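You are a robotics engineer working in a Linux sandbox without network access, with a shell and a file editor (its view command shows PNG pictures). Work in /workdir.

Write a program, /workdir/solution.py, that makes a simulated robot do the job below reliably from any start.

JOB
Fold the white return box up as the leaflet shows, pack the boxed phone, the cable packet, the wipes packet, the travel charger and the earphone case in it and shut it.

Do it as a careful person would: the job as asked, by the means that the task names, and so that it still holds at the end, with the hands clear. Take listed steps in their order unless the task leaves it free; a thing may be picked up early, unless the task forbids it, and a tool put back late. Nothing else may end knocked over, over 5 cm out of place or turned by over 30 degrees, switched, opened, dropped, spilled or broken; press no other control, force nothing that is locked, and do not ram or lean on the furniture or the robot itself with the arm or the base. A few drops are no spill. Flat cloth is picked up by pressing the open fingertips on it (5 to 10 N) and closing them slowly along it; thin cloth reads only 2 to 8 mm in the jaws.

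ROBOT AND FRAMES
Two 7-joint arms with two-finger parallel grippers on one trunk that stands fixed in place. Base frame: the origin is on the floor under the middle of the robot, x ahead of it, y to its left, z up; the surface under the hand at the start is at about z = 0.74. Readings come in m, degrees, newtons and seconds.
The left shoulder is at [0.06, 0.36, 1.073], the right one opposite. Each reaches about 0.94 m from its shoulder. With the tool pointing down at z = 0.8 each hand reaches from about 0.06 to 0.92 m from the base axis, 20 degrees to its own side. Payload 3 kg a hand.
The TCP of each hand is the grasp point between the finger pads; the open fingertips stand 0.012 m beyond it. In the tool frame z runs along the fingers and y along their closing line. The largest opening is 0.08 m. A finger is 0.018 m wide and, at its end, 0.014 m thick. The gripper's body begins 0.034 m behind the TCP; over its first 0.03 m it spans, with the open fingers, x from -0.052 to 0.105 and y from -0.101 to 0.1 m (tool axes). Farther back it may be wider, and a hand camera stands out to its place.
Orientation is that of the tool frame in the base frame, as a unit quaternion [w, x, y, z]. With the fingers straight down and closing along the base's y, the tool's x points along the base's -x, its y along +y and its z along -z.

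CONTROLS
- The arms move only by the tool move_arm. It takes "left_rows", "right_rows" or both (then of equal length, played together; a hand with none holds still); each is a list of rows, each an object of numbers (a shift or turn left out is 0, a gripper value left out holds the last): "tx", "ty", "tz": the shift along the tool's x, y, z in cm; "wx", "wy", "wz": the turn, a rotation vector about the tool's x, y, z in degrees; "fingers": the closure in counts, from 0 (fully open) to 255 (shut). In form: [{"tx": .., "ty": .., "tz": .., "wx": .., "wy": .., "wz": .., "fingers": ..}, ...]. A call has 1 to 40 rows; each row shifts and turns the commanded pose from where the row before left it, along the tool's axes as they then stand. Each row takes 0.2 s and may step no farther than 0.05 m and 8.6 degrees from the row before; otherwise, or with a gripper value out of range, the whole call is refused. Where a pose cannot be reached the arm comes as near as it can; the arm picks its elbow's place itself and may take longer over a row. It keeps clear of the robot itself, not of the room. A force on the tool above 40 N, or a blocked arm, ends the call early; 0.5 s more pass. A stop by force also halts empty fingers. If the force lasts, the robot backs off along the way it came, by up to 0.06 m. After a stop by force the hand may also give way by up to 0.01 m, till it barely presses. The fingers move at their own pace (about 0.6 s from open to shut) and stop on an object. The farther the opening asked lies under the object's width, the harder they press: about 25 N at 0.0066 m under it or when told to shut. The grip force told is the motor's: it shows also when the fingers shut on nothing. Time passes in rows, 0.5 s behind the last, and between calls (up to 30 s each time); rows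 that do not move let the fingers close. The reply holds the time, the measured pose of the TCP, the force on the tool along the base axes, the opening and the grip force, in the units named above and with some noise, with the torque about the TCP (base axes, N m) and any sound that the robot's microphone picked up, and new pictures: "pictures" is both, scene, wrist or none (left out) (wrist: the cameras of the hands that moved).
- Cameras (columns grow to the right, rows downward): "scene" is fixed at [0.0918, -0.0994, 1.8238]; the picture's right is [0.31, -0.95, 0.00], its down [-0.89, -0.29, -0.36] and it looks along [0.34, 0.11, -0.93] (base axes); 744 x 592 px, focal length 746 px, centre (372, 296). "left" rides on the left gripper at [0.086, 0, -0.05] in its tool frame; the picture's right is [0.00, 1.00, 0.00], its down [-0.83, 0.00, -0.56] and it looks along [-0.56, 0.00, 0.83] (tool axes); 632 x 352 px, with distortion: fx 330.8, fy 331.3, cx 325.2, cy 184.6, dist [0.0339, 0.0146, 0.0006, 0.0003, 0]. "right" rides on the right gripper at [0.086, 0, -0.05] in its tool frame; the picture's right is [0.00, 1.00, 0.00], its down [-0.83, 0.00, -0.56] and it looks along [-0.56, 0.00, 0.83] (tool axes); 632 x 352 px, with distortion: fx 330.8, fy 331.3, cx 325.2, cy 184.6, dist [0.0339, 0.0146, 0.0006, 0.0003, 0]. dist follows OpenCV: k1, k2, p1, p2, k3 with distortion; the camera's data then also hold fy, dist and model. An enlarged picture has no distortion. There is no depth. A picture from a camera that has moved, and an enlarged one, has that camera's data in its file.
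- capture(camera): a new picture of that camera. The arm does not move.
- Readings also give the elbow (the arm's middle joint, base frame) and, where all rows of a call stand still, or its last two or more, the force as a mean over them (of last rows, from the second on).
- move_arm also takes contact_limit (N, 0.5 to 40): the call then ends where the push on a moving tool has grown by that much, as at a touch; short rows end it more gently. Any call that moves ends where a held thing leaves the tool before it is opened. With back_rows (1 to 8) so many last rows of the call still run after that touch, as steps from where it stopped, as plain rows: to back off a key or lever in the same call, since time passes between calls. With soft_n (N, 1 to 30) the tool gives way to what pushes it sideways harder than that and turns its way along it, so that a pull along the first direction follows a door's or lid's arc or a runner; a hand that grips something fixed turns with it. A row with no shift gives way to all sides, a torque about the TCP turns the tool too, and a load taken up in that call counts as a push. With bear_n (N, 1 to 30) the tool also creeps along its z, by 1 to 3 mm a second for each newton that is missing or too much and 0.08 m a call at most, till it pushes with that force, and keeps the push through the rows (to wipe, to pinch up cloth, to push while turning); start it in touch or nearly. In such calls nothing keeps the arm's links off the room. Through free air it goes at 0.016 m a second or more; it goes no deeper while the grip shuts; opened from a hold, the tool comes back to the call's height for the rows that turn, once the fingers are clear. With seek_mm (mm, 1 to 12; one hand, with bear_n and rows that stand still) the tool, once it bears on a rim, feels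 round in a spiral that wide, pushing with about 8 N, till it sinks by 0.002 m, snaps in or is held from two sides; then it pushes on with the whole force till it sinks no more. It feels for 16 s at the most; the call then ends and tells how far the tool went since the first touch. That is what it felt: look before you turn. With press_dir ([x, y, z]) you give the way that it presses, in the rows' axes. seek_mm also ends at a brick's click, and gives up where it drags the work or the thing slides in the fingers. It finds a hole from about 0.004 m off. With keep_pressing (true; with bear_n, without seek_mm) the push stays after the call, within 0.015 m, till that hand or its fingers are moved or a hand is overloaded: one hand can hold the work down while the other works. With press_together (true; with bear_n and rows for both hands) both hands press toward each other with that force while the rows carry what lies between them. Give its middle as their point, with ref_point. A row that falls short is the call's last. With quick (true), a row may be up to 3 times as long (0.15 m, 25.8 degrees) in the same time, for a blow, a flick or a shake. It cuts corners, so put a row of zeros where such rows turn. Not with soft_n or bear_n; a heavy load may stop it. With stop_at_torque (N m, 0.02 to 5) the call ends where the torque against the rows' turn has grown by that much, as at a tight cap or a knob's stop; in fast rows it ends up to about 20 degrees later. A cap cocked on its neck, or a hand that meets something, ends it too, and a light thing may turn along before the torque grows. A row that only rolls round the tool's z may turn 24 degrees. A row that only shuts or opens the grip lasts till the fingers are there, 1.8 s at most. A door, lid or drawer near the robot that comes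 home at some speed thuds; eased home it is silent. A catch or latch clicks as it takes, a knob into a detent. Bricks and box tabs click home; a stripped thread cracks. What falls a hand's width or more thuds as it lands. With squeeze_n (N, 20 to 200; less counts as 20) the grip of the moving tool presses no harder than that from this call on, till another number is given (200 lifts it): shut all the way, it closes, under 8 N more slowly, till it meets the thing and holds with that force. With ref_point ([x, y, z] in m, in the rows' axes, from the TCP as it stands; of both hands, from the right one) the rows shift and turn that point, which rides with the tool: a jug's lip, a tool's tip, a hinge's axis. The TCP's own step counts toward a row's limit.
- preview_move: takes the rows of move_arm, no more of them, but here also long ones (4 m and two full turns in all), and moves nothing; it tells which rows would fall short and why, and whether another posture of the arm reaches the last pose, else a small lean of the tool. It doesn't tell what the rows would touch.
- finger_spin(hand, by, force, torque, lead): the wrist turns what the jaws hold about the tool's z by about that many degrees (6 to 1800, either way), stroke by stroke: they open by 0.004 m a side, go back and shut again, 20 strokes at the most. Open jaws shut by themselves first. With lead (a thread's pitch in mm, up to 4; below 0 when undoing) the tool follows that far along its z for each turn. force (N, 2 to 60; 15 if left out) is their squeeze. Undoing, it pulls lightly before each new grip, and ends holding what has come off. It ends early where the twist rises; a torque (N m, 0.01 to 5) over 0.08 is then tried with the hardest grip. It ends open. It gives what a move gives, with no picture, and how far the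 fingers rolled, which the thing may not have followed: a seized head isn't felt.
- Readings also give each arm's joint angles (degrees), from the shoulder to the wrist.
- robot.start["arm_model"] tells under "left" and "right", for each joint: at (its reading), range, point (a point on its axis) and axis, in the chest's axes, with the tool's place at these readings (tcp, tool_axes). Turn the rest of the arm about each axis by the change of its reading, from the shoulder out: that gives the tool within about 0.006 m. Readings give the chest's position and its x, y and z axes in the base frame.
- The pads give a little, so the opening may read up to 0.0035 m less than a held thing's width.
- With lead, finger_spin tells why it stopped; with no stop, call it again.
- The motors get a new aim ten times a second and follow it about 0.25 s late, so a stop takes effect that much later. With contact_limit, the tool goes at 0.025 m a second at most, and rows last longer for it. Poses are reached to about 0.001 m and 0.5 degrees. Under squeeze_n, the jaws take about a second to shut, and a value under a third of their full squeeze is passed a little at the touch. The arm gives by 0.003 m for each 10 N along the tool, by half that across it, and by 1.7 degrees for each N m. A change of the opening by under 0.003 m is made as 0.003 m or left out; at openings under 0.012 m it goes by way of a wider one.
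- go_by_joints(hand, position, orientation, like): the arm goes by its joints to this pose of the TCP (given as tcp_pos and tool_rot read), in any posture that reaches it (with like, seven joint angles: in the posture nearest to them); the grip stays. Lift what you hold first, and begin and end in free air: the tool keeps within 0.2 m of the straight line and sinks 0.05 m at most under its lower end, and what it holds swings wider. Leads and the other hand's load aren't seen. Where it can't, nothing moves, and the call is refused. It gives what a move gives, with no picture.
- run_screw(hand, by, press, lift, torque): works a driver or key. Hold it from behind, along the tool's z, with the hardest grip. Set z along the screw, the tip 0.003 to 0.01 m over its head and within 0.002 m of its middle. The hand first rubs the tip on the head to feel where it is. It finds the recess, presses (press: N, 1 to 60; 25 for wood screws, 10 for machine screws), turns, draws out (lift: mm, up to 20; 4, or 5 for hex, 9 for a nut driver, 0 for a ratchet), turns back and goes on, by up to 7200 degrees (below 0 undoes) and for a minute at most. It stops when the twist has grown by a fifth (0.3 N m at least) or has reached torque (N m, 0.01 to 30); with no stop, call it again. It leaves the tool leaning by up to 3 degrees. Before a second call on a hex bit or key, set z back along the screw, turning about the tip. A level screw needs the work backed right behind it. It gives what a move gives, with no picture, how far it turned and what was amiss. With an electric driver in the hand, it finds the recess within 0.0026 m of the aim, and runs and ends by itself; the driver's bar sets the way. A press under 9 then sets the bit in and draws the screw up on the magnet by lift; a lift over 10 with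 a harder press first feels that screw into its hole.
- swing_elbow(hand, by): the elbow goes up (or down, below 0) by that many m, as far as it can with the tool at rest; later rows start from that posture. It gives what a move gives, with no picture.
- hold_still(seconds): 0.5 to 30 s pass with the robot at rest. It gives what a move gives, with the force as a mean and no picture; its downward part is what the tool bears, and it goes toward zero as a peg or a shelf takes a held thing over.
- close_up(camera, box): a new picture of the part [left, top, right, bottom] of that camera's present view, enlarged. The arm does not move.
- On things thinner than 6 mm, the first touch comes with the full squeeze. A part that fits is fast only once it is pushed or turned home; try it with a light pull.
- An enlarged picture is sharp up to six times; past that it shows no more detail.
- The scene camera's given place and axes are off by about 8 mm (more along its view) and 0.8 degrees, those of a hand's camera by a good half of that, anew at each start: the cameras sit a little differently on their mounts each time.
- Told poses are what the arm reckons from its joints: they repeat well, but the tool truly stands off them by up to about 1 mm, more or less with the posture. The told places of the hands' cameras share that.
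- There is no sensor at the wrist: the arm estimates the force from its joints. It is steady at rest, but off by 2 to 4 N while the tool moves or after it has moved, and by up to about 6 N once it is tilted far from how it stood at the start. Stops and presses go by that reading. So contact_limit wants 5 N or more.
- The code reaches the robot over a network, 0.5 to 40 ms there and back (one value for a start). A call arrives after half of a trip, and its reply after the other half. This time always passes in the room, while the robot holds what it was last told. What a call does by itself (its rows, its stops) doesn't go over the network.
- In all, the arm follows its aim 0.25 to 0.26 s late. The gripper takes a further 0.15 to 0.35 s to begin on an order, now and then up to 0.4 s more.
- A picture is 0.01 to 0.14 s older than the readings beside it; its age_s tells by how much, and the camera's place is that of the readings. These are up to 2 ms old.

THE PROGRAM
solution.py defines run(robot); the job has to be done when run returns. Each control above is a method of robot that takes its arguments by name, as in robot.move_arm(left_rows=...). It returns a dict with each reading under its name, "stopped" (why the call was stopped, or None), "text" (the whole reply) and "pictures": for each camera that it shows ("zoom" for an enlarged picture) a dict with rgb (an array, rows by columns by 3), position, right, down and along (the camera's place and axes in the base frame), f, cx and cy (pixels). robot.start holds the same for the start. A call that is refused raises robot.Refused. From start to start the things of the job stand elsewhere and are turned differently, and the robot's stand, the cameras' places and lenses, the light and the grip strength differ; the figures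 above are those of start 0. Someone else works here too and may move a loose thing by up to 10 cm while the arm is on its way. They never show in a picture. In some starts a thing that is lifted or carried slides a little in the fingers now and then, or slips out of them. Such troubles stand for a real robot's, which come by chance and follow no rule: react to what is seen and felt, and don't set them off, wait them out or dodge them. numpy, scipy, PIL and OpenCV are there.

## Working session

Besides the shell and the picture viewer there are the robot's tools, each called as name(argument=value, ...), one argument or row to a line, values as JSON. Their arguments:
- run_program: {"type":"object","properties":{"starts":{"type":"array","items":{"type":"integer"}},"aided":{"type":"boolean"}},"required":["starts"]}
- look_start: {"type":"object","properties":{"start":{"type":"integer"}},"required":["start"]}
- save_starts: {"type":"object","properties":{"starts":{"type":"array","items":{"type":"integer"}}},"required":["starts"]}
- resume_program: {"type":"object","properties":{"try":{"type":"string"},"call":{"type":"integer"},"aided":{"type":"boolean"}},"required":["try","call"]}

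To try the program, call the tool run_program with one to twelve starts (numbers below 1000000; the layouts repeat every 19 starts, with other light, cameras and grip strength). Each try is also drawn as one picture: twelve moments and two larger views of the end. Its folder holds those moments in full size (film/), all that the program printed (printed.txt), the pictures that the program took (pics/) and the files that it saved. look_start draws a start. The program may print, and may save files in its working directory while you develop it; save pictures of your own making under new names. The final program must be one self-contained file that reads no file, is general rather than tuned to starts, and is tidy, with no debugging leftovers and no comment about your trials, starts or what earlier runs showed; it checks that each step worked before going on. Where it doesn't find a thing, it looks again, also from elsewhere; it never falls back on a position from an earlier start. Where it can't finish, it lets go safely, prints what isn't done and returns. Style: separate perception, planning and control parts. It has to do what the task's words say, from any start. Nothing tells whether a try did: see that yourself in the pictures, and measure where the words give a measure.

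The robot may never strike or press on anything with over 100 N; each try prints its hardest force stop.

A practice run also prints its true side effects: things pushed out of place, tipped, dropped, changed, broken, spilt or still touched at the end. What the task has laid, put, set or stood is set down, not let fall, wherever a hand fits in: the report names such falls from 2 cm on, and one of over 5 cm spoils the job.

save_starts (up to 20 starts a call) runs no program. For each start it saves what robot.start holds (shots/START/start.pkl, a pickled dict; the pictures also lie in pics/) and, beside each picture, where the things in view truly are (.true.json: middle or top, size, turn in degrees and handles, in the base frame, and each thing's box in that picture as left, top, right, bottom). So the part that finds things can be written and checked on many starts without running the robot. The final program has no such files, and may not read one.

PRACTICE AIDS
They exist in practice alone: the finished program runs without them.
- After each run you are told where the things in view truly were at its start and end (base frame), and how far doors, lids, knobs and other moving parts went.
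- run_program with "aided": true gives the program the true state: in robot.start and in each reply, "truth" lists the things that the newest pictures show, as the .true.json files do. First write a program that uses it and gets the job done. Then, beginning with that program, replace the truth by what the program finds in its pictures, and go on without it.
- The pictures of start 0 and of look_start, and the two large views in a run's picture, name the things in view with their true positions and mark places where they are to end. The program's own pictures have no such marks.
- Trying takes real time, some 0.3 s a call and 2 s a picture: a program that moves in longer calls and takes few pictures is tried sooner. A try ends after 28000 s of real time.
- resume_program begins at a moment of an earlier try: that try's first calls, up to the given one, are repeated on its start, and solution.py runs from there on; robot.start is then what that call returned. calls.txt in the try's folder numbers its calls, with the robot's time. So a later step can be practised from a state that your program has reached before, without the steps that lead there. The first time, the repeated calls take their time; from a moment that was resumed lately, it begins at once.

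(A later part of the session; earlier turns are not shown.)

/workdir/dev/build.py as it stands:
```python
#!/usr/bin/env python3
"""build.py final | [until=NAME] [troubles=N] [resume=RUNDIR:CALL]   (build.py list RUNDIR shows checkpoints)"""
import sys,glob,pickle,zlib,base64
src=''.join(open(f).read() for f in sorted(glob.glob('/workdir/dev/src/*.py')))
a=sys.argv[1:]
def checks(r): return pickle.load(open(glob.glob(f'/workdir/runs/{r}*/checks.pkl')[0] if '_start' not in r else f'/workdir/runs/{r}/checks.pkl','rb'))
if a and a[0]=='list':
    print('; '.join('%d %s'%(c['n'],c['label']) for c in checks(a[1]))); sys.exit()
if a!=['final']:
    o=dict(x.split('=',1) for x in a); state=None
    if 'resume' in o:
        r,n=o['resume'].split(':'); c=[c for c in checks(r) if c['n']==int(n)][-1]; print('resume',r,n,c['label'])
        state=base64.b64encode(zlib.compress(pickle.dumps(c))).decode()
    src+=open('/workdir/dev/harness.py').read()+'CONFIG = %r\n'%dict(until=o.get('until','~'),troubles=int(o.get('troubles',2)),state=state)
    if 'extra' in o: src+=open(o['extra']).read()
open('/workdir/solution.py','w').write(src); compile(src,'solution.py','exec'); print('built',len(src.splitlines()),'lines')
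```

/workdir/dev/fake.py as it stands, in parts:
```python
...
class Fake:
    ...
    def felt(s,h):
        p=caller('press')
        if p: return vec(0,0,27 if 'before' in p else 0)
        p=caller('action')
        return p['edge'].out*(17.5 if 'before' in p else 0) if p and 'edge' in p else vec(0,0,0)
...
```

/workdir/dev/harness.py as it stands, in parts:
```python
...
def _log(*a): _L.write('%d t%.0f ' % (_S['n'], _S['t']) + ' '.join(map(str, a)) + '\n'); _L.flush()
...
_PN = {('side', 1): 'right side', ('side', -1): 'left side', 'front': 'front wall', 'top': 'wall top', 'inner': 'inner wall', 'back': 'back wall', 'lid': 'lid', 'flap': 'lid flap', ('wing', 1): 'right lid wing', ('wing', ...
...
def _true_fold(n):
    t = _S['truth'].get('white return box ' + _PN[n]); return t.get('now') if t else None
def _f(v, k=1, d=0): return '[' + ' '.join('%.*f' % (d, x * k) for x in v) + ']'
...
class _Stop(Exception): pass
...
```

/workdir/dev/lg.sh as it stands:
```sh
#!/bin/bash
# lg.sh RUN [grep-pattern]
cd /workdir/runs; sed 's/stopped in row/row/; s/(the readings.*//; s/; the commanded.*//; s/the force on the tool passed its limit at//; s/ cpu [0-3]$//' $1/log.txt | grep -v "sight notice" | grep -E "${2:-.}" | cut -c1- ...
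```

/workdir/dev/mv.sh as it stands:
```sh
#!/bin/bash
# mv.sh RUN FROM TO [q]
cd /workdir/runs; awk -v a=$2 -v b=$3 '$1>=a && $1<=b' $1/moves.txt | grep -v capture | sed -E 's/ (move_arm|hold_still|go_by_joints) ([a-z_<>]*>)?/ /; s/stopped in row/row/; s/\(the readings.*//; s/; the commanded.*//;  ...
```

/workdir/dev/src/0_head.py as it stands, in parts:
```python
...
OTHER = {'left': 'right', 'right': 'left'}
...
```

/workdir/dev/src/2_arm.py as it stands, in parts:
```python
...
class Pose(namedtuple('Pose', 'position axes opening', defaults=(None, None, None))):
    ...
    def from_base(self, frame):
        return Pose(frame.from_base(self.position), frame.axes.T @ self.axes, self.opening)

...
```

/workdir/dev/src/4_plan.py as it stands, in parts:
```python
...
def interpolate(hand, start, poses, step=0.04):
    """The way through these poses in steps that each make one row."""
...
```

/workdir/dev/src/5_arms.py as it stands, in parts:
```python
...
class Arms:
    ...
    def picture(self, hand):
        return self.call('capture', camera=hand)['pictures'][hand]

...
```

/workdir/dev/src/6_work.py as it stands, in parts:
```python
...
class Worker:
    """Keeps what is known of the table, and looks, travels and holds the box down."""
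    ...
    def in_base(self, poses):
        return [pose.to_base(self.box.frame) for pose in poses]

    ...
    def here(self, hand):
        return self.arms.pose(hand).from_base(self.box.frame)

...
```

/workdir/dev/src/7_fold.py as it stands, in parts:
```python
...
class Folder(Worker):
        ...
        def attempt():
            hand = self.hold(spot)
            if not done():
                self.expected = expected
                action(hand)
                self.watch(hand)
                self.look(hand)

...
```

```bash
cd /workdir/dev; paste <(./mv.sh 066_start16 140 151 | cut -d' ' -f1,4-) <(echo; echo; echo;echo; grep -E " (row|holder)" ../runs/066_start16/log.txt | cut -d' ' -f3- | paste - -) ; grep ARC ../runs/066_start16/log.txt
```

```text
140 l [121.6 -65.0 33.9] F[1 -0 0] w80.1 | H[5 1 26] T[0.3 -0.2 0.1]	
141 l [121.5 -64.7 14.6] F[-1 -1 6] w79.8 | H[4 1 25] T[0.3 -0.2 0.1]	
142 l [114.1 -64.5 14.0] F[8 -0 8] w80.1 | H[4 1 24] T[0.3 -0.2 0.1]	
143 l [114.1 -64.5 14.0] F[10 -0 9] w80.1 | H[4 1 24] T[0.3 -0.3 0.1]	
144 l [114.0 -64.5 14.0] F[15 1 10] w80.1 | H[4 1 24] T[0.3 -0.3 0.1]	row [109.2 -65.0 12.2]	   holder [-0.2 -2.8 17.7]
145 l [113.6 -64.7 14.2] F[13 3 1] w80.1 | H[3 1 24] T[0.3 -0.3 0.0]	row [109.0 -65.0 15.4]	   holder [-0.4 -2.8 17.7]
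146 l [113.4 -64.9 16.9] F[14 -2 -1] w80.1 | H[3 1 24] T[0.3 -0.3 0.0]	row [108.6 -65.0 18.6]	   holder [-0.6 -2.8 17.7]
147 l [112.3 -65.1 20.0] F[14 -0 -0] w80.1 | H[1 0 23] T[0.4 -0.3 -0.0]	row [107.8 -65.0 22.6]	   holder [-1.1 -2.7 17.5]
148 l [111.5 -65.3 25.3] F[13 -1 -1] w80.1 | H[1 0 24] T[0.3 -0.3 -0.0]	row [106.7 -65.0 27.3]	   holder [-1.3 -2.7 17.5]
149 l [110.7 -65.4 31.6] F[11 -3 -1] w80.1 | H[0 -0 23] T[0.3 -0.3 -0.1]	row [105.9 -65.0 33.3]	   holder [-1.6 -2.7 17.5]
150 l [109.1 -65.1 37.5] F[13 -1 0] w80.1 | H[-0 -0 23] T[0.4 -0.3 -0.1]	row [104.5 -65.0 39.2]	   holder [-1.6 -2.7 17.5]
143 t178 ARC slack -0.8 squeeze 3.2 more 1.9 depth 4.0 table 0.6
```

```bash
cd /workdir/dev; ./lg.sh 065_start14 '' 130 | sed -n '/== fold the front ears/,$p' | grep -v "look hold moved [01] err[^*]*$\| ! " | cut -c1-125; ./lg.sh 065_start12 '' 150 | grep -B3 -A2 "Trouble making" | grep -v ' ! '; n=$(grep "Trouble making" ../runs/065_start12/log.txt | cut -d' ' -f1); ./mv.sh 065_start12 $((n-3)) $n
```

```text
211 t255 == fold the front ears in
215 t263 PRINT Trouble folding the ear: the left hand stopped: row 15 (right hand):  40 N 
224 t271 look hold moved 14 err[0.3 1.1] 0.3 ear-- -15/-11 ear-+ -15/-11 ear++ -15/-19 *ear+- 91/46
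244 t302 look fold_ears moved 0 err[0.7 1.2] 0.3 *ear-- 90/90 ear-+ -15/-11 ear++ -15/-19 ear+- 91/46
244 t302 == raise the front wall
267 t331 look lift moved 0 err[0.6 0.2] 0.2 side+ 88/83 ear-+ -15/-11 ear++ -15/-19 ear+- 91/46 *inner 19/14
280 t355 look raise_front_wall moved 0 err[0.4 0.5] 0.3 side+ 88/77 ear-+ -15/-11 ear++ -15/-19 ear+- 91/73 *inner 27/29 *fro
280 t355 == roll the front wall over and lock it
298 t378 PRINT Trouble folding the front: the left hand stopped: row 3 (left hand):  49 N 
308 t389 look hold moved 1 err[0.7 0.5] 0.2 ear-+ -15/-11 ear+- 91/77 *inner 69/38 top 35/4 *front 44/49
320 t404 PRINT Trouble folding the front: the left hand stopped: row 3 (right hand):  40 N 
320 t404 end cpu 26 side+ 77 side- 85 front 18 top 9 inner 67 back -1 lid 1 flap 1 wing+ 1 wing- 0 ear++ -19 ear+- 52 ear-+ -
50 t59 put cable packet left [0.63 0.17 159.03] -> [0.64 0.29 159.77] lean 0
56 t66 sight put cable packet err[-0.8 -0.3] -0.1 wh 1.00 lv 0 mf 0.1 true in box [36.1 -463.2 10.0] 0.6
59 t99 sight move_thing boxed phone err[-1.8 0.9] 0.6 wh 1.00 lv 0 mf 0.1 true in box [253.3 -316.3 8.0] -20.4
61 t101 PRINT Trouble making room: the left hand stopped: row 1 (left hand):  40 N 
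67 t136 sight move_thing boxed phone err[-1.1 0.3] -0.7 wh 0.47 lv 0 mf 0.1 true in box [246.8 -378.6 8.0] -7.4
70 t139 sight move_thing boxed phone err[-1.1 0.1] -0.3 wh 1.00 lv 0 mf 0.1 true in box [246.8 -378.6 8.0] -7.4
58 t98.8 move_thing l [255.2 -317.3 105.8] F[-2 1 0] w79.5
60 t100.0 take l [255.6 -316.0 43.2] F[-0 -1 2] w79.5
61 t101.3 take l [255.5 -316.6 29.6] F[-1 -1 0] w79.5 row 1 (left hand):  40 N
```

```bash
cd /workdir/dev; grep -l "Trouble folding the ear" ../runs/05[3-9]*/log.txt ../runs/06*/log.txt | cut -d/ -f3 | tr '\n' ' '; ./mv.sh 065_start14 211 217 q | cut -c1-170; ./mv.sh 065_start13 1 300 q | grep -m3 fold_ears | cut -c1-170; cat > /tmp/x.py <<'END'
_go = Worker.go
def go(self, hand, poses, **k):
    import sys
    L = sys._getframe(1).f_locals
    if 'pinch' in L and k.get('step'):
        rows = interpolate(hand, self.arms.aims[hand], self.in_base(poses), 0.01); _log('rows', len(rows))
        for i in range(0, 20, 2):
            self.arms.attempt({hand: rows[i:i + 2]}); self.arms.picture(hand); self.arms.picture('scene')
            _log('row', i + 2, _f(rows[i + 1].from_base(self.box.frame).position, 1000, 1), 'w%.0f' % (rows[i + 1].opening * 1000), _f(self.here(hand).position, 1000, 1), 'w%.0f' % (self.here(hand).opening * 1000), _f(self.felt(hand)), 'H', _f(self.felt(OTHER[hand])), [(_true_fold(n), _S['n'] - _S['truth']['white return box ' + _PN[n]]['n']) for n in (('side', 1), ('ear', 1, -1))])
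        raise _Stop()
    return _go(self, hand, poses, **k)
Worker.go = go
END
python3 build.py resume=065_start14:211 extra=/tmp/x.py troubles=0
```

```text
054_start0 054_start3 065_start14 065_start15 065_start4 212 t256.2 swing l [0.2 -129.6 159.8] F[-1 1 0] w19.6 q[-2 4 27 144 -3 33 -64] | H[3 1 24] T[0.0 -0.1 0.1]
213 t257.9 swing l [151.1 -133.5 109.5] F[-0 0 1] w19.6 q[4 -7 33 166 -37 21 -20] | H[2 1 24] T[0.0 -0.1 -0.0]
214 t259.9 fold_ears l [150.5 -133.3 30.6] F[-1 0 -1] w19.6 q[1 17 28 157 -81 24 15] | H[2 0 23] T[0.0 -0.1 0.1]
215 t263.2 fold_ears l [87.2 -83.0 32.6] F[-1 2 0] w54.3 q[-12 26 37 147 -54 19 -15] | H[1 1 0] T[-0.3 0.2 -0.1] row 15 (right hand):  40 N
216 t264.1 let_go l [87.3 -84.3 33.0] F[-1 1 1] w66.3 q[-12 26 37 147 -54 20 -15]
217 t265.3 rise l [87.6 -85.7 108.4] F[-1 0 -0] w66.3 q[-33 12 64 153 -26 25 -36]
142 t191.3 fold_ears l [150.5 -133.1 29.6] F[2 1 -0] w20.6 q[4 18 23 154 -79 23 11] | H[3 1 23] T[-0.1 -0.1 -0.0]
143 t195.2 fold_ears l [92.2 -48.0 32.2] F[0 -0 -0] w54.3 q[-6 29 35 141 -50 22 -16] | H[3 1 23] T[-0.0 -0.1 0.0]
144 t197.2 fold_ears l [92.4 -48.0 32.4] F[0 0 0] w22.3 q[-6 29 35 141 -50 22 -16] | H[3 1 23] T[-0.0 -0.2 -0.1]
resume 065_start14 211 folding the ear
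built 2397 lines
```

```bash
cd /workdir; ls; ls dev dev/src; wc -l dev/src/*
```

```text
__pycache__
dev
pics
runs
shots
solution.py
start0
dev:
S.py
all.sh
build.py
dry.py
ed.py
ex.py
fake.py
harness.py
kin.py
last.sh
lg.sh
lib.py
lifts.py
lock.py
lock2.py
mk.sh
mv.sh
pv.py
sh.py
src
steps.py
steps_v1.py
t_cal.py
t_ear.py
t_ear2.py
t_far.py
t_grip.py
t_look.py
t_off.py
t_show.py
t_thing.py
t_things.py
t_twist.py
t_zoom.py
util.py
x_drop.py
x_lift.py
x_re.py
x_stand.py

dev/src:
0_head.py
1_models.py
2_arm.py
3_see.py
4_plan.py
5_arms.py
6_work.py
7_fold.py
8_job.py
   108 dev/src/0_head.py
   158 dev/src/1_models.py
   155 dev/src/2_arm.py
   446 dev/src/3_see.py
   504 dev/src/4_plan.py
    80 dev/src/5_arms.py
   232 dev/src/6_work.py
   240 dev/src/7_fold.py
   339 dev/src/8_job.py
  2262 total
```

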